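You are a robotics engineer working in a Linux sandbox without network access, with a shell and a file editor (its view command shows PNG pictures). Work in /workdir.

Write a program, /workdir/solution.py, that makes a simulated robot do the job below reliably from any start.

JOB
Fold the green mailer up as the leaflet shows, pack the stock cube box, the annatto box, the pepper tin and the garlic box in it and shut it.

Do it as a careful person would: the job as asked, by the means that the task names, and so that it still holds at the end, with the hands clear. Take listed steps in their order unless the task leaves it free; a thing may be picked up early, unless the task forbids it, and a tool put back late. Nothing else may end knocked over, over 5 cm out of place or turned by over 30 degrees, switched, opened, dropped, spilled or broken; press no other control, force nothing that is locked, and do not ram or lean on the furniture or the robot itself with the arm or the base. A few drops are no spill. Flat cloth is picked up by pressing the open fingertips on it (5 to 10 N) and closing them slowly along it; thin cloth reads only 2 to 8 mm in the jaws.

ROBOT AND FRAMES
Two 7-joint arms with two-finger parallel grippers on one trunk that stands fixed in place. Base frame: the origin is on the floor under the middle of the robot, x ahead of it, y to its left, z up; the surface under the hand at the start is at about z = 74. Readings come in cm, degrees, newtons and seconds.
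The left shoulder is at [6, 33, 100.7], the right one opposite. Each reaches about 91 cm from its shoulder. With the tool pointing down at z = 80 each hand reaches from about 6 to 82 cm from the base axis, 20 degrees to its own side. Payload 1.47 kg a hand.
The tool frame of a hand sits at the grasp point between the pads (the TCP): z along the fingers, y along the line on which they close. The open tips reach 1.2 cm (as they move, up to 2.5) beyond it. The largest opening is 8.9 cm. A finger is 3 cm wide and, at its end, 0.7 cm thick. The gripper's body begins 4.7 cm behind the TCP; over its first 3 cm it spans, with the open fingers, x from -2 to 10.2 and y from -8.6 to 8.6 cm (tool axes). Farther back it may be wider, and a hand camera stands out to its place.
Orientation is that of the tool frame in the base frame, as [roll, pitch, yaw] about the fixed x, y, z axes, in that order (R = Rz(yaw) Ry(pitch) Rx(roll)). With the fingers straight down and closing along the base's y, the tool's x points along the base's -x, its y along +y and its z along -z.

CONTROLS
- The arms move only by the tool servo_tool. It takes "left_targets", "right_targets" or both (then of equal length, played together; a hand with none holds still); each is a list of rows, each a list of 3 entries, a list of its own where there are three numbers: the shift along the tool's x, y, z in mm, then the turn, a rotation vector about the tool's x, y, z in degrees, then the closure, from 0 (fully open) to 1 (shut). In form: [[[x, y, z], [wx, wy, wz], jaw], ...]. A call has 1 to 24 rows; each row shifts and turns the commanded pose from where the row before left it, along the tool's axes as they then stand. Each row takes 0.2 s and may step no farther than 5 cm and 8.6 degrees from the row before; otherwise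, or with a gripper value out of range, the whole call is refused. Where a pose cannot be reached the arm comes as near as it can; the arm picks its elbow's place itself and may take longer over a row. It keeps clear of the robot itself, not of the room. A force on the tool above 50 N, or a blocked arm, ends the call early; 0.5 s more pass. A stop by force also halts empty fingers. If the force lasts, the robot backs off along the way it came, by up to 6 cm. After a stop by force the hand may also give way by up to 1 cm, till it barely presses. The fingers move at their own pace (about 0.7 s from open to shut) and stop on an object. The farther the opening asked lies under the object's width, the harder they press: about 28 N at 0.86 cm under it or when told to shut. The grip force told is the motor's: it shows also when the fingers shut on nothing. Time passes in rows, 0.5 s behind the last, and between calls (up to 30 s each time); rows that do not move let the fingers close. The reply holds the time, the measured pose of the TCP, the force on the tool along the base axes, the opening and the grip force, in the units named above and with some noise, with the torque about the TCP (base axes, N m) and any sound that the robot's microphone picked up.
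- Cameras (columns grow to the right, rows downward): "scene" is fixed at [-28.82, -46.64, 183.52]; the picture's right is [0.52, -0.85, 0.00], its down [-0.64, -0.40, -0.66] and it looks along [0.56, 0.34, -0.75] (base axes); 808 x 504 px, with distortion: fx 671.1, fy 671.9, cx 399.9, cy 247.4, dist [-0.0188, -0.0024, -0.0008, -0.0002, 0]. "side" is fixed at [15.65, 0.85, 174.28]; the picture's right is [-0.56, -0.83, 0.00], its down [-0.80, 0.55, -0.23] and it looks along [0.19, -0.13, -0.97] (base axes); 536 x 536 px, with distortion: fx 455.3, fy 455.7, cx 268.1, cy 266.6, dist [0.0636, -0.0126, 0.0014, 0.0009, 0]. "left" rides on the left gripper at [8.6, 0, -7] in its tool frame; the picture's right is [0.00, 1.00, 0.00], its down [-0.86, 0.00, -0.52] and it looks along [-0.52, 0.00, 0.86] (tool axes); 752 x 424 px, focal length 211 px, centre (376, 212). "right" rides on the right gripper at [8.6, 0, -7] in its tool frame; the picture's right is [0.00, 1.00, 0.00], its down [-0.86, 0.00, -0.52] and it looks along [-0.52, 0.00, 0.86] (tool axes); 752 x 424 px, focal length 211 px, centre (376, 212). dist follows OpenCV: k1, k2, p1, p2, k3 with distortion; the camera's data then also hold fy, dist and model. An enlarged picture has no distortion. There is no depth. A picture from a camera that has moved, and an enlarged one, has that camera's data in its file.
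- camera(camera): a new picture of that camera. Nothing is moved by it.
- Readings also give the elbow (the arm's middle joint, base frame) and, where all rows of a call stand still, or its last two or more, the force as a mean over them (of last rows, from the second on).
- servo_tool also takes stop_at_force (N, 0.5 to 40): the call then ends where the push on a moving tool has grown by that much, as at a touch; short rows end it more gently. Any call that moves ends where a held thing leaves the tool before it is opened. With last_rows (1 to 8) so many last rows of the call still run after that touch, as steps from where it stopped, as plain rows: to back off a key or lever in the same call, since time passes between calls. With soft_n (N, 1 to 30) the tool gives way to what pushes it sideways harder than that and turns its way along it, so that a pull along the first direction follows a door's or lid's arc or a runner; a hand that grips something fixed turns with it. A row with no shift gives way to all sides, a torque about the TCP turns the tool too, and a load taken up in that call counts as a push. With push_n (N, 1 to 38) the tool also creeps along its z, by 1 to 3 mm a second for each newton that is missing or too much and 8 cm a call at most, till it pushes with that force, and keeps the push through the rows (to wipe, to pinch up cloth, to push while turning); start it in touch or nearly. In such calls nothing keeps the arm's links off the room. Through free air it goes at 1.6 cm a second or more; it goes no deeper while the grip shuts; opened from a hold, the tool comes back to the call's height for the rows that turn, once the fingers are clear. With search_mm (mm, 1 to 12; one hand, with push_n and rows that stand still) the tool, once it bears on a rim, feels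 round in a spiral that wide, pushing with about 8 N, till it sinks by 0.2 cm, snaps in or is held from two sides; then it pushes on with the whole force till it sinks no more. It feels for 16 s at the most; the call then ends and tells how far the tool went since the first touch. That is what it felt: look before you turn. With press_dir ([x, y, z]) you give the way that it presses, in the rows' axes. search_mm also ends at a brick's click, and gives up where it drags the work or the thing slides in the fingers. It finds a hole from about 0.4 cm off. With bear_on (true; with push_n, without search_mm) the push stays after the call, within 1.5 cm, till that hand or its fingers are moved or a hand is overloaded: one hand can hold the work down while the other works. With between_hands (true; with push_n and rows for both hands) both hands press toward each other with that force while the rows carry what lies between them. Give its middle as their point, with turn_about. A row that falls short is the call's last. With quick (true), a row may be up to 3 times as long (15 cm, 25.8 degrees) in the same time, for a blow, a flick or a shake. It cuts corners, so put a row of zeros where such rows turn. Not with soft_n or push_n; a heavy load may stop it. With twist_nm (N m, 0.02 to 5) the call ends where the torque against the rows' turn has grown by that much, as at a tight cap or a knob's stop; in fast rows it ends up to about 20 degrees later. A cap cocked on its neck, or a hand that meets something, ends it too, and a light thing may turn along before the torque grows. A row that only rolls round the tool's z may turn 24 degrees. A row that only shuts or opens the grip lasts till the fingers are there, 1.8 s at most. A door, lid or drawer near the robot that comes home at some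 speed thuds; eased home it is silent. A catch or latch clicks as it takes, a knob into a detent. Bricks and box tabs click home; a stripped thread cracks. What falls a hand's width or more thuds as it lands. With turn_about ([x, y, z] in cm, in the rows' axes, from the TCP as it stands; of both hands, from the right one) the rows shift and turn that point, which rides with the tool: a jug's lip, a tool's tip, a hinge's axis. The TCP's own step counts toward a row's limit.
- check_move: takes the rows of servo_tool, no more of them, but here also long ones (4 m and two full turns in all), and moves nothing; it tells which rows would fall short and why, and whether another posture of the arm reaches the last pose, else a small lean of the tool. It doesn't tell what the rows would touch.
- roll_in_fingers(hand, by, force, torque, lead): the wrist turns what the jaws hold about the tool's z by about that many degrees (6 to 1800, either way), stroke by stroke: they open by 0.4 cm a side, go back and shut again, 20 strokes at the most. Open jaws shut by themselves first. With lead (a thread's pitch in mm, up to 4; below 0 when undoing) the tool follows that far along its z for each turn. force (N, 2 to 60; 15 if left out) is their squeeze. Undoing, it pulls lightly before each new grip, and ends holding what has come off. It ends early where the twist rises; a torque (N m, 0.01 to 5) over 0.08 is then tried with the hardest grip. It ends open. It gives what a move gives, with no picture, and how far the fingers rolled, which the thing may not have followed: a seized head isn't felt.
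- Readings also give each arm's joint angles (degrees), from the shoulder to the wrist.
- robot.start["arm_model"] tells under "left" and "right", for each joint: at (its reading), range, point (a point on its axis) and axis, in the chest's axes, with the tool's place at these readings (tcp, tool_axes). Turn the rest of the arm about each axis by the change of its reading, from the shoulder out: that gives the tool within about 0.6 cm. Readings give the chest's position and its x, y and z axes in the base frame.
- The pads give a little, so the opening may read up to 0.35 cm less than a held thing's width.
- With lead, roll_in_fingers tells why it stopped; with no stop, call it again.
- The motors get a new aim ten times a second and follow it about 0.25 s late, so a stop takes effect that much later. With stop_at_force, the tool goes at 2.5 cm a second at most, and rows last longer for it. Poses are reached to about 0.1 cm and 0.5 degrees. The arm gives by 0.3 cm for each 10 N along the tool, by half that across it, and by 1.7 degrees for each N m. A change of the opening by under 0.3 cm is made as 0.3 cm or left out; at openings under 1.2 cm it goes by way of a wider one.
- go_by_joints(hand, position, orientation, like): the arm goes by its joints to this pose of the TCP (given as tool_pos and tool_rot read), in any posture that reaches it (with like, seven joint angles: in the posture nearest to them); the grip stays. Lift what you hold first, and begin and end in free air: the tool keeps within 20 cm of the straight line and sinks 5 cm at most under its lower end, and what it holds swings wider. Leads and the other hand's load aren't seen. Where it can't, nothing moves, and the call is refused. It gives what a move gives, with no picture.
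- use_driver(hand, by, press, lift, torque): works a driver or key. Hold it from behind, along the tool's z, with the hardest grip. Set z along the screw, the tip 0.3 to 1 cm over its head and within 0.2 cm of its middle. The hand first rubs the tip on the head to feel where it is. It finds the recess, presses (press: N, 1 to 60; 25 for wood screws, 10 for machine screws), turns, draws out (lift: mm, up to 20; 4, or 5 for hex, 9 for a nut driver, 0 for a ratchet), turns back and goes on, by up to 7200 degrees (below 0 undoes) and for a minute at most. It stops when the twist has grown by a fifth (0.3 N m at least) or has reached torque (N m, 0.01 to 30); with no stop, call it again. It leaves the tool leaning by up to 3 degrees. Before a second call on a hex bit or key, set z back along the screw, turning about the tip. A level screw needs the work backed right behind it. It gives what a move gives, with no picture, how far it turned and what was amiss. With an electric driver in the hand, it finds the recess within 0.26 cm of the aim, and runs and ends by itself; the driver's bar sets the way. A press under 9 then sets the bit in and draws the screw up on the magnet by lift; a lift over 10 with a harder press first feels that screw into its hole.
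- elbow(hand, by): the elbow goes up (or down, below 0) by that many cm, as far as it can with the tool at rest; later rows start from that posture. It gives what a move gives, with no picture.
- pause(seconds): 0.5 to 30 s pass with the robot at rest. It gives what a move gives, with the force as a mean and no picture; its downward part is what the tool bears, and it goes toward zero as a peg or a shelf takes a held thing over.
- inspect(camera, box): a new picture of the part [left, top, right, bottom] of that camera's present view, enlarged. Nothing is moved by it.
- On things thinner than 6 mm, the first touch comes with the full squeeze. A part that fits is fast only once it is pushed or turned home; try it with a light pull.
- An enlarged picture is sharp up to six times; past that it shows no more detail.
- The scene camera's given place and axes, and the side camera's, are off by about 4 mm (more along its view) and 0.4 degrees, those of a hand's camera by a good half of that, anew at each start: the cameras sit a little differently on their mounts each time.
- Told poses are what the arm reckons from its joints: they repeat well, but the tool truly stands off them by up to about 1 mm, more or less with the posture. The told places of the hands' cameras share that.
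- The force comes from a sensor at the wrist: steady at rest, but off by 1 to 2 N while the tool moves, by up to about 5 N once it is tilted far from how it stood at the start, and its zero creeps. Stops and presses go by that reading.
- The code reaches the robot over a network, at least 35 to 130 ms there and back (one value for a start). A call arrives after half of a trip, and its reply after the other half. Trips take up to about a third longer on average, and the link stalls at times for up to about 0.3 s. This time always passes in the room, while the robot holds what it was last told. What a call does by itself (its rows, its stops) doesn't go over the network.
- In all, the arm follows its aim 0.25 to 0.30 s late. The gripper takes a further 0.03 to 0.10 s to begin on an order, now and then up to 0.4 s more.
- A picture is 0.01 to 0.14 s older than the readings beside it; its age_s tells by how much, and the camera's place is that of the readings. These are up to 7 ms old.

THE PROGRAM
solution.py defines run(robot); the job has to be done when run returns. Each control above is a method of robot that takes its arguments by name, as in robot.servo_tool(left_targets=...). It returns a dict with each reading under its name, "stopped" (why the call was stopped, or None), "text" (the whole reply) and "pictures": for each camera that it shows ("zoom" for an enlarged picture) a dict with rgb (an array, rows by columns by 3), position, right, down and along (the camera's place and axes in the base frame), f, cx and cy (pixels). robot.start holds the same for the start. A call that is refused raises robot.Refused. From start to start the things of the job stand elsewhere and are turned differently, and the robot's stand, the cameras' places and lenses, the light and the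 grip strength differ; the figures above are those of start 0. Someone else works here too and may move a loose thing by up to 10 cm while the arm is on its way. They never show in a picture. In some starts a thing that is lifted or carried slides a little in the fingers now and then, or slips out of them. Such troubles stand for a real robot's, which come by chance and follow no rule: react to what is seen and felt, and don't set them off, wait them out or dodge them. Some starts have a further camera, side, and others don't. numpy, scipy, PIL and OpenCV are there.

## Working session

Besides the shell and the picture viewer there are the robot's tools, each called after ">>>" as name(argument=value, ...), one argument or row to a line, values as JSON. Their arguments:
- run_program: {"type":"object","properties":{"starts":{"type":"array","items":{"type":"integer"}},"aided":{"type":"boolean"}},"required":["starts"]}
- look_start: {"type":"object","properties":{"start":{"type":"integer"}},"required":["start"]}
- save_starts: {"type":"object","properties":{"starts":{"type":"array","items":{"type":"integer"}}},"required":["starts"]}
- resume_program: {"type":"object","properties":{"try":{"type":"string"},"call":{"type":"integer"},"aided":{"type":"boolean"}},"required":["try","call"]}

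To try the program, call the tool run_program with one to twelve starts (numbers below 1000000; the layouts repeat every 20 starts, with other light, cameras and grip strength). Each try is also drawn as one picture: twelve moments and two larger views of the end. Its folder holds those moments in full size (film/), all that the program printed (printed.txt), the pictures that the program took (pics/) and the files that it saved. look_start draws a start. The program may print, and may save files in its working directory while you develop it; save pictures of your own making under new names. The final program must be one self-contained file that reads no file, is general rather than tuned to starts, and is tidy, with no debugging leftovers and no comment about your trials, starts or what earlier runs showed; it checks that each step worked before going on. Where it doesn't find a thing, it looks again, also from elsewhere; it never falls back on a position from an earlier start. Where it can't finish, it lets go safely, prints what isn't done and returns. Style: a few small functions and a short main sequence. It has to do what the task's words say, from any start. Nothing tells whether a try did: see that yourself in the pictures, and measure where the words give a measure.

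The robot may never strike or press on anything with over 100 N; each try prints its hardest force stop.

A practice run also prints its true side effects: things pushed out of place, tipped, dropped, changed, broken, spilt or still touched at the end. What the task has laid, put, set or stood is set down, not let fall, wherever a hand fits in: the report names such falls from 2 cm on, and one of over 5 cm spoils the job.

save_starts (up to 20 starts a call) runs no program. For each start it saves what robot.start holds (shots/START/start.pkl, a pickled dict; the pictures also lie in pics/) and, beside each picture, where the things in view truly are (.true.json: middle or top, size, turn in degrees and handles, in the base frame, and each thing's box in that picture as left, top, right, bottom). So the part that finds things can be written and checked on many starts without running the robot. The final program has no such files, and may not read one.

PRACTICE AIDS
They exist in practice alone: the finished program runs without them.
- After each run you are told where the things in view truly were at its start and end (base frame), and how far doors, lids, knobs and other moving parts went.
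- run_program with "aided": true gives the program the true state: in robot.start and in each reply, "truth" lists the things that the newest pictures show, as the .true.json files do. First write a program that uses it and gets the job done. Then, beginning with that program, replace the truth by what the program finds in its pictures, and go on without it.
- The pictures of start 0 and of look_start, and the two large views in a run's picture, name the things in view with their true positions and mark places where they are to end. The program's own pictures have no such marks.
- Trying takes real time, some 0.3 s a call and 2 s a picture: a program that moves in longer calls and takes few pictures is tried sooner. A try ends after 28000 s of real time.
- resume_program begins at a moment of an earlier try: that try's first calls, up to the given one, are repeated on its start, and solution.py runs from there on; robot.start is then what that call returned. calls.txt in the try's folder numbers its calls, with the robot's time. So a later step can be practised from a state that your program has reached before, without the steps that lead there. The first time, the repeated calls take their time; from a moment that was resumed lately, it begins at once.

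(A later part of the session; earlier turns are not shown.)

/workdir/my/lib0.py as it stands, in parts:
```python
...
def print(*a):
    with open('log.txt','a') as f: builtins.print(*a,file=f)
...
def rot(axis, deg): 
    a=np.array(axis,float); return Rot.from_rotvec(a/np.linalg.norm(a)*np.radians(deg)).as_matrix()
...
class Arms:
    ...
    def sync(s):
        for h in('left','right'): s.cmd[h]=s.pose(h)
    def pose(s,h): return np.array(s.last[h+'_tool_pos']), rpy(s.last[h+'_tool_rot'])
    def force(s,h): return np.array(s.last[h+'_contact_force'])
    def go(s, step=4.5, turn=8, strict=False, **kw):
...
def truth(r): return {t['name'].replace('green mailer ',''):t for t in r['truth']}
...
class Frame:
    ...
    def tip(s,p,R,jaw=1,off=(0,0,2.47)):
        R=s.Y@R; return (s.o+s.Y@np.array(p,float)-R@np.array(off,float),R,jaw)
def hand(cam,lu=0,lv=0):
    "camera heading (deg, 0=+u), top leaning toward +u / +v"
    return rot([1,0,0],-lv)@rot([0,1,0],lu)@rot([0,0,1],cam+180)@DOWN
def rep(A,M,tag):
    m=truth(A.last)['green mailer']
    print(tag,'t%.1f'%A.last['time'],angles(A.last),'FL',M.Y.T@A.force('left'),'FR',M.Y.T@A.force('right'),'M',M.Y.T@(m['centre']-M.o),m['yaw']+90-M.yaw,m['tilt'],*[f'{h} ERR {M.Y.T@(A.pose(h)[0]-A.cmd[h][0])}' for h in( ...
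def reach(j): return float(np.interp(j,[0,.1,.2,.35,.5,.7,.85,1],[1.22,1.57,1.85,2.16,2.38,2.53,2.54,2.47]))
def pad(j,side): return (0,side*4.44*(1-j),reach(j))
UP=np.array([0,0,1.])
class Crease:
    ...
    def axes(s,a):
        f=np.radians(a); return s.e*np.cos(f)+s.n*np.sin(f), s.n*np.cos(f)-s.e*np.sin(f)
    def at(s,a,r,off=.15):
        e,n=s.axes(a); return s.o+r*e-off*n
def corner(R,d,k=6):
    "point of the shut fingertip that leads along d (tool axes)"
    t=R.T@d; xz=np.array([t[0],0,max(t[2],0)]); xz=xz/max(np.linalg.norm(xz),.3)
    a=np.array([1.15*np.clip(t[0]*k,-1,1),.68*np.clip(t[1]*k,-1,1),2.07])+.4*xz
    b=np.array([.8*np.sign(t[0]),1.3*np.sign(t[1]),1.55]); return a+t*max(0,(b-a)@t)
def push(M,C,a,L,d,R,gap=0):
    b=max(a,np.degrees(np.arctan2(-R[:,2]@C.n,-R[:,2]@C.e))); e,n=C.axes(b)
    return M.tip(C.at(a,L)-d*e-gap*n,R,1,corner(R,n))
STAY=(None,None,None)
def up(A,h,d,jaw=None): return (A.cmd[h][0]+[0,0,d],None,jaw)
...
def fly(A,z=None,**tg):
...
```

```bash
cd /workdir
cat > my/e12.py <<'E'
def main(robot):
    A=Arms(robot); V=-7
    def st(tag): rep(A,M,f"{tag}")
    A.go(left=[up(A,'left',4)],right=[(A.cmd['right'][0]+[-1,0,0],None,None)]); A.go(right=[up(A,'right',7)]); A.sync(); M=Frame(A.last)
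    C=Crease([-5.4,V,.15],[-1,0,0]); RH=hand(0,0,0); RP=hand(0,-8,-30); J=.3
    def P(a,gap=0): return push(M,C,a,5.77,1.1,RP,gap)
    def H(h): return M.tip([2.4,4.2,h],RH,J,(0,0,reach(J)))
    A.go(left=[H(2)]); A.go(left=[H(-.5)],step=.4)
    A.go(right=[M.tip([-13,V,5],RP),P(22,1)]+[P(a) for a in range(22,100,10)],step=1.5); st(92)
    M=Frame(A.last)
    for top,wait in ((95,0),(95,0),(95,0),(95,10),(95,30),(135,0),(135,0),(135,30)):
        lo=35 if top<100 else 60
        A.go(right=[P(a) for a in np.linspace(lo,top,6)],step=1.5); st(top)
        if wait: A.last=robot.pause(seconds=wait); st('held')
        A.go(right=[P(a) for a in np.linspace(top,lo,6)],step=1.5); st('rel')
E
cat my/lib0.py my/e12.py > solution.py
```

```text
(no output)
```

>>> resume_program(
  try="022_start3",
  call=13,
  aided=true,
)

```text
start 3: the program ran to its end; ended at 136 s after 24 calls; force stops 0; side effects: mailer is still touched; picture: runs/027_start3/film.png
truly, at the start (base frame, cm): green mailer middle [36.6, 24.4, 74.1], turned -100.0 degrees; stock cube box middle [62.3, -10.6, 75.8], turned 130.0 degrees; green mailer inside top [37.0, 24.3, 74.3], turned -100.0 degrees; annatto box middle [57.1, -15.4, 75.8], turned 123.0 degrees; pepper tin middle [51.0, -18.9, 75.8], turned 129.0 degrees; garlic box middle [45.9, -23.7, 75.8], turned 125.0 degrees; green mailer back wall middle [44.7, 22.9, 74.1], turned to -0.0 degrees (shut 90.0, open 0.0); green mailer right back ear middle [42.6, 11.8, 74.1], turned to 0.0 degrees (shut 90.0, open 0.0); green mailer right outer wall middle [34.4, 12.3, 74.1], turned to -0.0 degrees (shut 90.0, open 0.0); green mailer lid middle [52.7, 21.5, 74.1], turned to -0.0 degrees (shut 90.0, open 0.0);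 green mailer right lid wing middle [51.0, 11.3, 74.1], turned to 0.0 degrees (shut 90.0, open 0.0); green mailer right wall top middle [33.8, 9.1, 74.1], turned to 0.0 degrees (shut 90.0, open 0.0); green mailer front wall middle [28.4, 25.9, 74.1], turned to 0.0 degrees (shut 90.0, open 0.0); green mailer left back ear middle [46.6, 34.1, 74.1], turned to 0.0 degrees (shut 90.0, open 0.0); green mailer right inner wall middle [33.3, 6.0, 74.1], turned to 0.0 degrees (shut 90.0, open 0.0); green mailer right front ear middle [26.5, 14.7, 74.1], turned to -0.0 degrees (shut 90.0, open 0.0)
truly, at the end (base frame, cm): green mailer middle [38.0, 23.8, 74.1], turned -95.0 degrees; stock cube box middle [62.3, -10.6, 75.8], turned 130.0 degrees; green mailer inside top [38.4, 23.8, 74.3], turned -95.0 degrees; annatto box middle [57.1, -15.4, 75.8], turned 123.0 degrees; pepper tin middle [51.0, -18.9, 75.8], turned 129.0 degrees; garlic box middle [45.9, -23.7, 75.8], turned 125.0 degrees; green mailer right front ear middle [30.9, 13.1, 76.8], turned to 0.0 degrees (shut 90.0, open 0.0); green mailer back wall middle [46.3, 23.1, 74.2], turned to 0.0 degrees (shut 90.0, open 0.0); green mailer left outer wall middle [39.2, 36.0, 74.2], turned to 0.0 degrees (shut 90.0, open 0.0); green mailer front wall middle [31.9, 24.4, 76.9], turned to 75.4 degrees (shut 90.0, open 0.0); green mailer left back ear middle [47.2, 34.4, 74.2], turned to 0.0 degrees (shut 90.0, open 0.0); green mailer left front ear middle [33.0, 35.7, 76.8], turned to -0.0 degrees (shut 90.0, open 0.0); green mailer left wall top middle [39.5, 39.3, 74.2], turned to -0.0 degrees (shut 90.0, open 0.0); green mailer right outer wall middle [36.9, 11.6, 74.2], turned to 0.1 degrees (shut 90.0, open 0.0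); green mailer right wall top middle [36.6, 8.4, 74.2], turned to -0.0 degrees (shut 90.0, open 0.0); green mailer left inner wall middle [39.8, 42.4, 74.2], turned to -0.0 degrees (shut 90.0, open 0.0)
truly, parts that move: green mailer back wall turns from 90 (shut) to 0 (open) degrees: -0 at the start, -0 to 0.1 on the way, 0 at the end; green mailer right back ear turns from 90 (shut) to 0 (open) degrees: 0 at the start, 0 to 0.1 on the way, 0.1 at the end; green mailer right outer wall turns from 90 (shut) to 0 (open) degrees: -0 at the start, -0 to 0.5 on the way, 0.1 at the end; green mailer lid turns from 90 (shut) to 0 (open) degrees: -0 at the start, -0 to -0 on the way, -0 at the end; green mailer right lid wing turns from 90 (shut) to 0 (open) degrees: 0 at the start, 0 to 0 on the way, 0 at the end; green mailer right wall top turns from 90 (shut) to 0 (open) degrees: 0 at the start, 0 to 0 on the way, -0 at the end; green mailer front wall turns from 90 (shut) to 0 (open) degrees: 0 at the start, 0 to 127.2 on the way, 75.4 at the end; green mailer left back ear turns from 90 (shut) to 0 (open) degrees: 0 at the start, 0 to 0.1 on the way, 0 at the end
```

```bash
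cd /workdir; ls runs | tail -1; cat runs/$(ls runs|tail -1)/log.txt | cut -c1-130
```

```text
027_start3
92 t33.9 {'front wall': 74.3} FL [ 1.6 -0.2 14.2] FR [-2.9 -1.3  0.3] M [ 0.8 -0.1  0.1] 4.0 0 left ERR [0.5 0.  0.7]
95 t36.1 {'front wall': 91.6} FL [ 1.7 -0.4 13.9] FR [-3.2 -1.5 -1.1] M [0.  0.  0.1] 0.0 0 left ERR [ 0.5 -0.   0.7]
rel t38.0 {'front wall': 45.1} FL [ 1.8 -0.5 14. ] FR [ 0.7 -0.4 -0.1] M [0.  0.  0.1] 0.0 0 left ERR [ 0.5 -0.   0.7]
95 t39.7 {'front wall': 90.3} FL [ 2.  -0.7 13.8] FR [-3.1 -0.3 -0.2] M [ 0.1 -0.1  0.1] 0.0 0 left ERR [ 0.5 -0.   0.7]
rel t41.5 {'front wall': 46.9} FL [ 1.9 -0.7 13.7] FR [ 0.7  0.2 -0.1] M [ 0.1 -0.1  0.1] 0.0 0 left ERR [ 0.5 -0.   0.7]
95 t43.3 {'front wall': 90.9} FL [ 1.8 -0.5 13.9] FR [-3.  -1.3 -0.3] M [ 0.1 -0.1  0.1] 0.0 0 left ERR [ 0.5 -0.   0.7]
rel t45.1 {'front wall': 48.2} FL [ 1.9 -0.8 13.7] FR [ 1.1 -0.2 -0.2] M [ 0.1 -0.1  0.1] 0.0 0 left ERR [ 0.5 -0.   0.7]
95 t46.9 {'front wall': 89.7} FL [ 1.9 -0.5 13.8] FR [-3.1 -1.   0. ] M [ 0.1 -0.1  0.1] 0.0 0 left ERR [ 0.5 -0.   0.7]
held t57.4 {'front wall': 89.8} FL [ 2.1 -0.6 13.6] FR [-2.9 -1.2  0. ] M [ 0.1 -0.1  0.1] 0.0 0 left ERR [ 0.6 -0.   0.7]
rel t59.2 {'front wall': 51.0} FL [ 1.9 -0.4 13.7] FR [ 0.6 -0.  -0.1] M [ 0.1 -0.1  0.1] 0.0 0 left ERR [ 0.6 -0.   0.7]
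95 t61.0 {'front wall': 89.4} FL [ 2.  -0.5 13.6] FR [-2.8 -1.5  0.2] M [ 0.1 -0.1  0.1] 0.0 0 left ERR [ 0.6 -0.   0.7]
held t91.5 {'front wall': 89.6} FL [ 2.1 -0.6 13.3] FR [-2.3 -1.3  0.1] M [ 0.2 -0.1  0.1] 0.0 0 left ERR [ 0.6 -0.   0.6]
rel t93.3 {'front wall': 51.0} FL [ 2.1 -0.4 13.8] FR [ 0.4 -0.3 -0.5] M [ 0.2 -0.1  0.1] 0.0 0 left ERR [ 0.6 -0.   0.6]
135 t95.5 {'front wall': 126.7} FL [ 2.3 -0.6 13.2] FR [-3.   0.1  1.9] M [ 0.3 -0.1  0.1] 1.0 0 left ERR [ 0.6 -0.   0.6]
rel t97.7 {'front wall': 63.7} FL [ 2.1 -0.6 13.2] FR [ 0.3  0.1 -0.3] M [ 0.3 -0.1  0.1] 1.0 0 left ERR [ 0.6 -0.   0.6]
135 t99.7 {'front wall': 126.4} FL [ 2.1 -0.5 13.4] FR [-3.   0.4  1.2] M [ 0.3 -0.1  0.1] 1.0 0 left ERR [ 0.6 -0.   0.6]
rel t101.7 {'front wall': 66.7} FL [ 2.2 -0.7 13.2] FR [ 0.6 -0.  -0.3] M [ 0.3 -0.1  0.1] 1.0 0 left ERR [ 0.6 -0.   0.6]
135 t103.7 {'front wall': 126.8} FL [ 2.1 -0.5 13.3] FR [-2.9 -0.6  1.3] M [ 0.3 -0.1  0.1] 1.0 0 left ERR [ 0.6 -0.   0.6]
held t134.2 {'front wall': 127.2} FL [ 2.2 -0.5 13.1] FR [-2.3 -0.6  1.3] M [ 0.3 -0.2  0.1] 2.0 0 left ERR [ 0.6 -0.   0.6]
rel t136.2 {'front wall': 75.4} FL [ 2.5 -0.5 13. ] FR [ 0.8 -0.   0. ] M [ 0.3 -0.2  0.1] 2.0 0 left ERR [ 0.6 -0.   0.6]
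```

```bash
cd /workdir
cat > my/e13.py <<'E'
def settle(A,h,want,zero,gain=.035,n=4,tol=1.2,axes=np.eye(3)):
    for i in range(n):
        e=axes.T@axes@(A.force(h)-zero-want)
        if np.linalg.norm(e)<tol: break
        A.go(**{h:[(A.cmd[h][0]+gain*e*[1.6,1.6,1.2],None,None),STAY,STAY]})
def peel(A,M,h,C,L,R,force,stops,st):
    J=.15; e=M.Y@C.e; off=pad(J,np.sign(R[:,1]@C.e))
    def E(a,out=0,z=0): return M.tip(C.at(a,L+out,0)+[0,0,z-.15],R,J,off)
    fly(A,10,**{h:E(0,.4,1.2)}); A.go(**{h:[STAY,STAY]}); zero=A.force(h)
    A.go(**{h:[E(0,.4,-.3)]},step=.2,stop_at_force=2.5); z=(A.cmd[h][0]-E(0)[0])[2]; print('z',z)
    yield
    A.go(**{h:[E(0,-.03*force,z-.03),STAY,STAY]},step=.3); st('in')
    settle(A,h,force*e+1.5*UP,zero); st('push'); d=A.cmd[h][0]-E(0)[0]; print(M.Y.T@d,A.last[h+'_gripper_width']); last=0
    for a in stops:
        ax=np.cross(e,UP)
        A.go(**{h:[(E(f)[0]+rot(ax,f-last)@d,None,None) for f in np.linspace(last,a,5)[1:]]},strict=True); d=rot(ax,a-last)@d; last=a
        r,t=[M.Y@x for x in C.axes(a)]; F=A.force(h)-zero; st(f'{a} Fr{F@r:.1f} Ft{F@t:.1f}')
        if F@r<.3*force: break
        d+=.04*(F@r-force)*r
    A.go(**{h:[(A.cmd[h][0]+2.5*e,None,None)]},step=.5); A.go(**{h:[up(A,h,6)]}); st('rel')
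def main(robot):
    A=Arms(robot); M=Frame(robot.start); V=-6.5
    def st(tag): rep(A,M,f"{tag}")
    RH=hand(0,25,5); J=.65
    def H(z): return M.tip([2.5,V,z],RH,1,corner(RH,-UP))
    fly(A,12,left=H(12)); robot.camera(camera='left'); A.go(left=[H(1.2),STAY,STAY]); zl=A.force('left')
    p=peel(A,M,'right',Crease([-5.4,V,.15],[-1,0,0]),5.77,hand(90,-2.8),14,(5,10,16,24,34,45,55),st); next(p)
    A.go(left=[H(-.2),STAY,STAY],step=.4); settle(A,'left',M.Y@[2,0,27],zl); st('hold'); print(M.Y.T@(A.cmd['left'][0]-H(.3)[0]))
    next(p,0)
E
cat my/lib0.py my/e13.py > solution.py
```

```text
(no output)
```

>>> run_program(
  starts=[15],
  aided=true,
)

```text
start 15: the program ran to its end; ended at 27 s after 14 calls; force stops 0; side effects: mailer is still touched; picture: runs/028_start15/film.png
truly, at the start (base frame, cm): green mailer middle [37.4, 13.9, 74.1], turned -102.0 degrees; stock cube box middle [43.6, -12.7, 75.8], turned -90.0 degrees; green mailer inside top [37.8, 13.8, 74.3], turned -102.0 degrees; annatto box middle [50.6, -12.3, 75.8], turned -97.0 degrees; pepper tin middle [57.5, -13.5, 75.8], turned -91.0 degrees; garlic box middle [64.6, -13.0, 75.8], turned -95.0 degrees; seasoning board middle [54.8, -12.9, 75.6], turned -93.0 degrees; green mailer back wall middle [45.6, 12.2, 74.1], turned to -0.0 degrees (shut 90.0, open 0.0); green mailer front wall middle [29.3, 15.6, 74.1], turned to 0.0 degrees (shut 90.0, open 0.0); green mailer right outer wall middle [34.9, 1.9, 74.1], turned to -0.0 degrees (shut 90.0, open 0.0); green mailer right back ear middle [43.1, 1.1, 74.1], turned to 0.0 degrees (shut 90.0, open 0.0); green mailer right front ear middle [27.1, 4.5, 74.1], turned to -0.0 degrees (shut 90.0, open 0.0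); green mailer right wall top middle [34.2, -1.2, 74.1], turned to 0.0 degrees (shut 90.0, open 0.0); green mailer left outer wall middle [40.0, 25.9, 74.1], turned to -0.0 degrees (shut 90.0, open 0.0); green mailer left back ear middle [47.8, 23.3, 74.1], turned to 0.0 degrees (shut 90.0, open 0.0); green mailer left front ear middle [31.8, 26.7, 74.1], turned to -0.0 degrees (shut 90.0, open 0.0)
truly, at the end (base frame, cm): green mailer middle [37.5, 13.9, 74.1], turned -102.0 degrees; stock cube box middle [43.6, -12.7, 75.8], turned -90.0 degrees; green mailer inside top [37.9, 13.8, 74.3], turned -102.0 degrees; annatto box middle [50.6, -12.3, 75.8], turned -97.0 degrees; pepper tin middle [57.5, -13.5, 75.8], turned -91.0 degrees; garlic box middle [64.6, -13.0, 75.8], turned -95.0 degrees; green mailer right front ear middle [27.2, 4.4, 74.2], turned to 0.0 degrees (shut 90.0, open 0.0); green mailer right outer wall middle [35.0, 1.9, 74.1], turned to 0.0 degrees (shut 90.0, open 0.0); green mailer front wall middle [29.4, 15.6, 74.2], turned to 0.0 degrees (shut 90.0, open 0.0); green mailer right back ear middle [43.1, 1.1, 74.1], turned to 0.0 degrees (shut 90.0, open 0.0); green mailer back wall middle [45.6, 12.2, 74.1], turned to 0.0 degrees (shut 90.0, open 0.0); green mailer right wall top middle [34.3, -1.3, 74.2], turned to -0.0 degrees (shut 90.0, open 0.0); green mailer right inner wall middle [33.6, -4.4, 74.2], turned to -0.0 degrees (shut 90.0, open 0.0); green mailer right lid wing middle [51.5, 0.4, 74.2], turned to 0.0 degrees (shut 90.0, open 0.0); green mailer lid middle [53.6, 10.5, 74.2], turned to -0.0 degrees (shut 90.0, open 0.0); green mailer left front ear middle [31.8, 26.7, 74.2], turned to -0.0 degrees (shut 90.0, open 0.0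)
truly, parts that move: green mailer back wall turns from 90 (shut) to 0 (open) degrees: -0 at the start, -0 to -0 on the way, 0 at the end; green mailer front wall turns from 90 (shut) to 0 (open) degrees: 0 at the start, 0 to 0 on the way, 0 at the end; green mailer right outer wall turns from 90 (shut) to 0 (open) degrees: -0 at the start, -0 to -0 on the way, 0 at the end; green mailer right back ear turns from 90 (shut) to 0 (open) degrees: 0 at the start, 0 to 0 on the way, 0 at the end; green mailer right front ear turns from 90 (shut) to 0 (open) degrees: -0 at the start, -0 to -0 on the way, 0 at the end; green mailer right wall top turns from 90 (shut) to 0 (open) degrees: 0 at the start, 0 to 0 on the way, -0 at the end; green mailer left outer wall turns from 90 (shut) to 0 (open) degrees: -0 at the start, -0 to -0 on the way, -0 at the end; green mailer left back ear turns from 90 (shut) to 0 (open) degrees: 0 at the start, 0 to 0 on the way, 0 at the end
```

```bash
cd /workdir; ls runs | tail -1; cat runs/$(ls runs|tail -1)/log.txt | cut -c1-200
```

```text
028_start15
STOPPED stopped in row 8 (right hand): the force on the tool changed by as much as was asked; the commanded pose now lies on the row's line, as far along as the tool got
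z -0.062317526062500406
hold t24.1 {} FL [ 2.5 -0.4 25.1] FR [ 0.2  0.6 -0.2] M [0.1 0.  0.1] 0.0 0 left ERR [ 0.9 -0.3  1.4]
[-0.9  0.3 -1.4]
in t25.9 {} FL [ 2.5 -0.4 25.1] FR [ 0.1  0.4 -0.1] M [0.1 0.  0.1] 0.0 0 left ERR [ 0.9 -0.3  1.4] right ERR [-0.9 -0.1  0.1]
NOTE ['right hand out of reach, approached as far as the arm can: row 1 (row 1: the arm would meet the other arm; short by 0.8 cm and 0.0 degrees)']
SHORT ['right'] [array([-1.7,  0.2,  0.1])] [[175.0, -60.2, -105.4, 121.9, -72.9, 64.0, 31.0]]
in
    next(p,0)
  File "solution.py", line 123, in peel
    settle(A,h,force*e+1.5*UP,zero); st('push'); d=A.cmd[h][0]-E(0)[0]; print(M.Y.T@d,A.last[h+'_gripper_width']); last=0
  File "solution.py", line 115, in settle
    A.go(**{h:[(A.cmd[h][0]+gain*e*[1.6,1.6,1.2],None,None),STAY,STAY]})
  File "solution.py", line 49, in go
    if short: print('SHORT',short,[s.pose(h)[0]-s.cmd[h][0] for h in short],[s.last[h+'_joint angles'] for h in short]); raise RuntimeError('short')
RuntimeError: short
```

```bash
cd /workdir; cat >> my/lib0.py <<'E'
def home(A):
    for h,s in(('left',1),('right',-1)):
        A.last=A.robot.go_by_joints(hand=h,position=[34,33*s,104],orientation=[180,0,-45*s],like=[0,-35,0,143,0,72,-45]); A.sync()
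        print(h,A.last['time'],A.last[h+'_joint angles'])
E
sed -i 's/A=Arms(robot); M=Frame(robot.start); V=-6.5/A=Arms(robot); M=Frame(robot.start); V=-6.5; home(A)/' my/e13.py
cat my/lib0.py my/e13.py > solution.py
```

```text
(no output)
```

>>> run_program(
  starts=[15],
  aided=true,
)

```text
start 15: the program ran to its end; ended at 38 s after 22 calls; force stops 0; side effects: mailer is still touched; picture: runs/029_start15/film.png
truly, at the start (base frame, cm): green mailer middle [37.4, 13.9, 74.1], turned -102.0 degrees; stock cube box middle [43.6, -12.7, 75.8], turned -90.0 degrees; green mailer inside top [37.8, 13.8, 74.3], turned -102.0 degrees; annatto box middle [50.6, -12.3, 75.8], turned -97.0 degrees; pepper tin middle [57.5, -13.5, 75.8], turned -91.0 degrees; garlic box middle [64.6, -13.0, 75.8], turned -95.0 degrees; seasoning board middle [54.8, -12.9, 75.6], turned -93.0 degrees; green mailer back wall middle [45.6, 12.2, 74.1], turned to -0.0 degrees (shut 90.0, open 0.0); green mailer front wall middle [29.3, 15.6, 74.1], turned to 0.0 degrees (shut 90.0, open 0.0); green mailer right outer wall middle [34.9, 1.9, 74.1], turned to -0.0 degrees (shut 90.0, open 0.0); green mailer right back ear middle [43.1, 1.1, 74.1], turned to 0.0 degrees (shut 90.0, open 0.0); green mailer right front ear middle [27.1, 4.5, 74.1], turned to -0.0 degrees (shut 90.0, open 0.0); green mailer right wall top middle [34.2, -1.2, 74.1], turned to 0.0 degrees (shut 90.0, open 0.0); green mailer left outer wall middle [40.0, 25.9, 74.1], turned to -0.0 degrees (shut 90.0, open 0.0); green mailer left back ear middle [47.8, 23.3, 74.1], turned to 0.0 degrees (shut 90.0, open 0.0); green mailer left front ear middle [31.8, 26.7, 74.1], turned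 to -0.0 degrees (shut 90.0, open 0.0)
truly, at the end (base frame, cm): green mailer middle [38.7, 13.7, 74.1], turned -101.0 degrees; stock cube box middle [43.6, -12.7, 75.8], turned -90.0 degrees; green mailer inside top [39.1, 13.6, 74.3], turned -101.0 degrees; annatto box middle [50.6, -12.3, 75.8], turned -97.0 degrees; pepper tin middle [57.5, -13.5, 75.8], turned -91.0 degrees; garlic box middle [64.6, -13.0, 75.8], turned -95.0 degrees; green mailer right outer wall middle [36.3, 1.7, 74.2], turned to 0.0 degrees (shut 90.0, open 0.0); green mailer right back ear middle [44.5, 1.0, 74.2], turned to 0.1 degrees (shut 90.0, open 0.0); green mailer right wall top middle [35.7, -1.5, 74.2], turned to -0.0 degrees (shut 90.0, open 0.0); green mailer right front ear middle [28.5, 4.1, 74.2], turned to 0.0 degrees (shut 90.0, open 0.0); green mailer back wall middle [46.8, 12.1, 74.1], turned to 0.0 degrees (shut 90.0, open 0.0); green mailer front wall middle [30.6, 15.3, 74.2], turned to 0.8 degrees (shut 90.0, open 0.0); green mailer right inner wall middle [35.1, -4.6, 74.2], turned to -0.0 degrees (shut 90.0, open 0.0); green mailer right lid wing middle [52.9, 0.4, 74.2], turned to 0.0 degrees (shut 90.0, open 0.0); green mailer lid middle [54.8, 10.5, 74.2], turned to 0.0 degrees (shut 90.0, open 0.0); green mailer left outer wall middle [41.0, 25.7, 74.2], turned to 0.0 degrees (shut 90.0, open 0.0)
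truly, parts that move: green mailer back wall turns from 90 (shut) to 0 (open) degrees: -0 at the start, -0 to -0 on the way, 0 at the end; green mailer front wall turns from 90 (shut) to 0 (open) degrees: 0 at the start, 0 to 1 on the way, 0.8 at the end; green mailer right outer wall turns from 90 (shut) to 0 (open) degrees: -0 at the start, -0 to 0.1 on the way, 0 at the end; green mailer right back ear turns from 90 (shut) to 0 (open) degrees: 0 at the start, 0 to 0.1 on the way, 0.1 at the end; green mailer right front ear turns from 90 (shut) to 0 (open) degrees: -0 at the start, -0 to -0 on the way, 0 at the end; green mailer right wall top turns from 90 (shut) to 0 (open) degrees: 0 at the start, 0 to 0 on the way, -0 at the end; green mailer left outer wall turns from 90 (shut) to 0 (open) degrees: -0 at the start, -0 to -0 on the way, 0 at the end; green mailer left back ear turns from 90 (shut) to 0 (open) degrees: 0 at the start, 0 to 0 on the way, 0 at the end
```

```bash
cd /workdir; ls runs | tail -1; cat runs/$(ls runs|tail -1)/log.txt | cut -c1-200
```

```text
029_start15
left 2.7 [0.6, -39.6, -0.6, 139.0, -0.2, 80.7, -44.6]
right 5.9 [0.9, -39.7, -0.7, 139.1, -0.4, 80.5, -44.6]
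STOPPED stopped in row 8 (right hand): the force on the tool changed by as much as was asked; the commanded pose now lies on the row's line, as far along as the tool got
z -0.042317526062504385
hold t24.8 {} FL [ 1.4  0.2 27.6] FR [0.2 0.4 0.3] M [0.  0.  0.1] 0.0 0 left ERR [ 0.8 -0.2  1.3]
[-0.8  0.2 -1.3]
in t26.5 {} FL [ 1.2 -0.  27.3] FR [-5.6  1.   1.7] M [0.  0.  0.1] 0.0 0 left ERR [ 0.8 -0.2  1.3]
STOPPED stopped in row 3 (right hand): the held thing left the tool; the commanded pose is now the measured one
push t33.0 {} FL [ 1.  -0.3  2.6] FR [-2.6  0.5  2.8] M [1.1 0.  0.1] 1.0 0
[ 1.3  0.  -0. ] 7.6
5 Fr0.1 Ft0.1 t34.5 {} FL [ 0.7 -0.1  2.8] FR [-0.3  0.   0.1] M [1.3 0.1 0.1] 1.0 0
rel t37.6 {} FL [ 0.4 -0.   3.5] FR [ 0.5  0.5 -0.1] M [1.3 0.1 0.1] 1.0 0
```

```bash
cd /workdir; python3 - <<'E'
s=open('/workdir/my/e13.py').read()
s=s.replace("        if np.linalg.norm(e)<tol: break","        print(' s',h,A.force(h)-zero,A.pose(h)[0],A.cmd[h][0],A.last[h+'_gripper_width'],A.last[h+'_grasp_force'],truth(A.last)['green mailer']['centre'],A.force('left'))\n        if np.linalg.norm(e)<tol: break").replace("gain=.035,n=4","gain=.015,n=6")
open('/workdir/my/e13.py','w').write(s)
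E
cat my/lib0.py my/e13.py > solution.py
```

```text
(no output)
```

>>> run_program(
  starts=[15],
  aided=true,
)

```text
start 15: the program ran to its end; ended at 52 s after 31 calls; force stops 0; side effects: mailer is still touched; picture: runs/030_start15/film.png
truly, at the start (base frame, cm): green mailer middle [37.4, 13.9, 74.1], turned -102.0 degrees; stock cube box middle [43.6, -12.7, 75.8], turned -90.0 degrees; green mailer inside top [37.8, 13.8, 74.3], turned -102.0 degrees; annatto box middle [50.6, -12.3, 75.8], turned -97.0 degrees; pepper tin middle [57.5, -13.5, 75.8], turned -91.0 degrees; garlic box middle [64.6, -13.0, 75.8], turned -95.0 degrees; seasoning board middle [54.8, -12.9, 75.6], turned -93.0 degrees; green mailer back wall middle [45.6, 12.2, 74.1], turned to -0.0 degrees (shut 90.0, open 0.0); green mailer front wall middle [29.3, 15.6, 74.1], turned to 0.0 degrees (shut 90.0, open 0.0); green mailer right outer wall middle [34.9, 1.9, 74.1], turned to -0.0 degrees (shut 90.0, open 0.0); green mailer right back ear middle [43.1, 1.1, 74.1], turned to 0.0 degrees (shut 90.0, open 0.0); green mailer right front ear middle [27.1, 4.5, 74.1], turned to -0.0 degrees (shut 90.0, open 0.0); green mailer right wall top middle [34.2, -1.2, 74.1], turned to 0.0 degrees (shut 90.0, open 0.0); green mailer left outer wall middle [40.0, 25.9, 74.1], turned to -0.0 degrees (shut 90.0, open 0.0); green mailer left back ear middle [47.8, 23.3, 74.1], turned to 0.0 degrees (shut 90.0, open 0.0); green mailer left front ear middle [31.8, 26.7, 74.1], turned to -0.0 degrees (shut 90.0, open 0.0)
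truly, at the end (base frame, cm): green mailer middle [38.1, 13.8, 74.1], turned -101.0 degrees; stock cube box middle [43.6, -12.7, 75.8], turned -90.0 degrees; green mailer inside top [38.4, 13.7, 74.3], turned -101.0 degrees; annatto box middle [50.6, -12.3, 75.8], turned -97.0 degrees; pepper tin middle [57.5, -13.5, 75.8], turned -91.0 degrees; garlic box middle [64.6, -13.0, 75.8], turned -95.0 degrees; green mailer right outer wall middle [35.6, 1.7, 74.2], turned to 0.5 degrees (shut 90.0, open 0.0); green mailer right back ear middle [43.8, 1.0, 74.2], turned to 0.2 degrees (shut 90.0, open 0.0); green mailer right wall top middle [35.0, -1.4, 74.2], turned to -0.0 degrees (shut 90.0, open 0.0); green mailer back wall middle [46.2, 12.1, 74.1], turned to 0.0 degrees (shut 90.0, open 0.0); green mailer right front ear middle [27.9, 4.2, 74.7], turned to 0.0 degrees (shut 90.0, open 0.0); green mailer front wall middle [30.0, 15.4, 74.7], turned to 11.5 degrees (shut 90.0, open 0.0); green mailer right inner wall middle [34.4, -4.5, 74.2], turned to -0.0 degrees (shut 90.0, open 0.0); green mailer right lid wing middle [52.2, 0.4, 74.2], turned to 0.0 degrees (shut 90.0, open 0.0); green mailer lid middle [54.2, 10.5, 74.2], turned to -0.0 degrees (shut 90.0, open 0.0); green mailer left outer wall middle [40.5, 25.8, 74.2], turned to 0.1 degrees (shut 90.0, open 0.0)
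truly, parts that move: green mailer back wall turns from 90 (shut) to 0 (open) degrees: -0 at the start, -0 to 0.1 on the way, 0 at the end; green mailer front wall turns from 90 (shut) to 0 (open) degrees: 0 at the start, 0 to 32.6 on the way, 11.5 at the end; green mailer right outer wall turns from 90 (shut) to 0 (open) degrees: -0 at the start, -0 to 0.5 on the way, 0.5 at the end; green mailer right back ear turns from 90 (shut) to 0 (open) degrees: 0 at the start, 0 to 0.2 on the way, 0.2 at the end; green mailer right front ear turns from 90 (shut) to 0 (open) degrees: -0 at the start, -0 to -0 on the way, 0 at the end; green mailer right wall top turns from 90 (shut) to 0 (open) degrees: 0 at the start, 0 to 0 on the way, -0 at the end; green mailer left outer wall turns from 90 (shut) to 0 (open) degrees: -0 at the start, -0 to 0.1 on the way, 0.1 at the end; green mailer left back ear turns from 90 (shut) to 0 (open) degrees: 0 at the start, 0 to 0 on the way, 0 at the end
```

```bash
cd /workdir; ls runs | tail -1; cat runs/$(ls runs|tail -1)/log.txt | cut -c1-200
```

```text
030_start15
left 2.7 [0.6, -39.6, -0.6, 139.0, -0.2, 80.7, -44.6]
right 5.9 [0.9, -39.7, -0.7, 139.1, -0.4, 80.5, -44.6]
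STOPPED stopped in row 8 (right hand): the force on the tool changed by as much as was asked; the commanded pose now lies on the row's line, as far along as the tool got
z -0.062317526062500406
 s left [-4.4  3.3 13.4] [38.3  6.9 77.1] [38.3  6.9 76.6] 0.0 21.7 [37.5, 13.9, 74.1] [-3.8  2.9 13.3]
 s left [-4.   3.  19.7] [38.3  6.9 77. ] [38.2  7.  76.3] 0.0 21.6 [37.5, 13.9, 74.1] [-3.4  2.6 19.6]
 s left [-3.8  2.5 21.9] [38.3  6.9 77. ] [38.   7.1 76.2] 0.0 21.7 [37.5, 13.9, 74.1] [-3.2  2.1 21.8]
 s left [-1.7  0.8 22.8] [38.3  6.9 77. ] [37.9  7.2 76.1] 0.0 22.0 [37.5, 13.9, 74.1] [-1.1  0.4 22.7]
 s left [ 0.4  0.9 21.8] [38.3  6.9 77. ] [37.8  7.2 76. ] 0.0 21.7 [37.5, 13.9, 74.1] [ 1.   0.5 21.7]
 s left [-0.5  1.6 24.5] [38.3  6.9 77. ] [37.7  7.2 75.9] 0.0 22.0 [37.5, 13.9, 74.1] [ 0.1  1.2 24.4]
hold t28.8 {} FL [ 0.6  0.6 25.9] FR [0.  0.3 0.2] M [0.1 0.  0.1] 0.0 0 left ERR [ 0.7 -0.2  1.1]
[-0.7  0.2 -1.2]
in t30.4 {} FL [ 0.8  0.6 25.5] FR [-4.8  0.4  1.4] M [0.1 0.  0.1] 0.0 0 left ERR [ 0.7 -0.2  1.1]
 s right [-4.7  1.   1.3] [28.9  9.1 75.9] [29.1  9.  75.8] 7.6 2.7 [37.5, 13.9, 74.1] [ 0.9  0.4 25.5]
 s right [-7.2  0.8  2.5] [28.9  9.1 75.9] [29.4  9.  75.8] 7.69 4.5 [37.5, 13.9, 74.1] [ 1.1  0.4 25.6]
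 s right [-8.5  2.1  1. ] [28.9  9.1 75.9] [29.5  8.9 75.8] 7.69 4.4 [37.5, 13.9, 74.1] [ 1.4  0.4 25.5]
 s right [-9.2  2.9  0.7] [28.9  9.1 75.8] [29.6  8.9 75.8] 7.69 5.0 [37.5, 13.9, 74.1] [ 1.3  0.2 25.5]
 s right [-10.9   2.    1.3] [29.   9.1 75.8] [29.7  8.9 75.8] 7.72 6.1 [37.5, 13.9, 74.1] [ 1.6  0.2 25.2]
 s right [-11.    2.    1.8] [29.   9.1 75.8] [29.8  8.9 75.8] 7.72 6.5 [37.5, 13.9, 74.1] [ 1.6  0.2 25.1]
push t38.1 {} FL [ 2.   0.3 24.9] FR [-12.2   0.7   1.7] M [0.1 0.  0.1] 0.0 0 left ERR [ 0.7 -0.2  1.1] right ERR [-0.9  0.1  0. ]
[ 1.2 -0.  -0.1] 7.76
5 Fr11.1 Ft-1.4 t39.6 {'front wall': 2.2} FL [ 2.5  0.  24.3] FR [-11.1   0.5  -0.3] M [ 0.2 -0.1  0.1] 0.0 0 left ERR [ 0.8 -0.2  1.1] right ERR [-0.9 -0.  -0.2]
10 Fr12.3 Ft-2.8 t41.0 {'front wall': 5.7} FL [ 3.3 -0.4 24. ] FR [-12.6   0.4  -0.5] M [ 0.2 -0.1  0.1] 0.0 0 left ERR [ 0.8 -0.2  1.2] right ERR [-0.9 -0.  -0.2]
16 Fr11.8 Ft-4.4 t42.5 {'front wall': 10.0} FL [ 4.7 -0.7 22.9] FR [-12.5   0.7  -0.9] M [ 0.3 -0.   0.1] 0.0 0 left ERR [ 0.9 -0.2  1.1] right ERR [-0.9 -0.  -0.2]
24 Fr12.2 Ft-6.3 t44.0 {'front wall': 15.5} FL [ 5.3 -0.7 22.6] FR [-13.7  -0.4  -0.7] M [ 0.3 -0.   0.1] 0.0 0 left ERR [ 0.9 -0.2  1.1] right ERR [-1.  -0.  -0.2]
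34 Fr13.1 Ft-6.5 t46.0 {'front wall': 23.5} FL [ 6.  -0.8 22.3] FR [-14.5  -0.3   2. ] M [ 0.4 -0.   0.1] 0.0 0 left ERR [ 1.  -0.2  1.1] right ERR [-1.1  0.  -0.1]
45 Fr14.7 Ft-7.5 t47.5 {'front wall': 32.6} FL [ 6.5 -0.6 22.1] FR [-15.7  -1.    5.2] M [ 0.4 -0.   0.1] 0.0 0 left ERR [ 1.  -0.2  1.1] right ERR [-1.1  0.   0.1]
55 Fr-0.2 Ft-9.7 t49.0 {'front wall': 11.5} FL [11.1 -2.  21.2] FR [-7.8  1.1 -5.6] M [ 0.7 -0.1  0.1] 1.0 0 left ERR [ 1.1 -0.2  1.2]
rel t51.9 {'front wall': 11.5} FL [ 5.   0.1 23.3] FR [ 0.2  0.2 -0.2] M [0.7 0.  0.1] 1.0 0 left ERR [ 0.9 -0.2  1.1]
```

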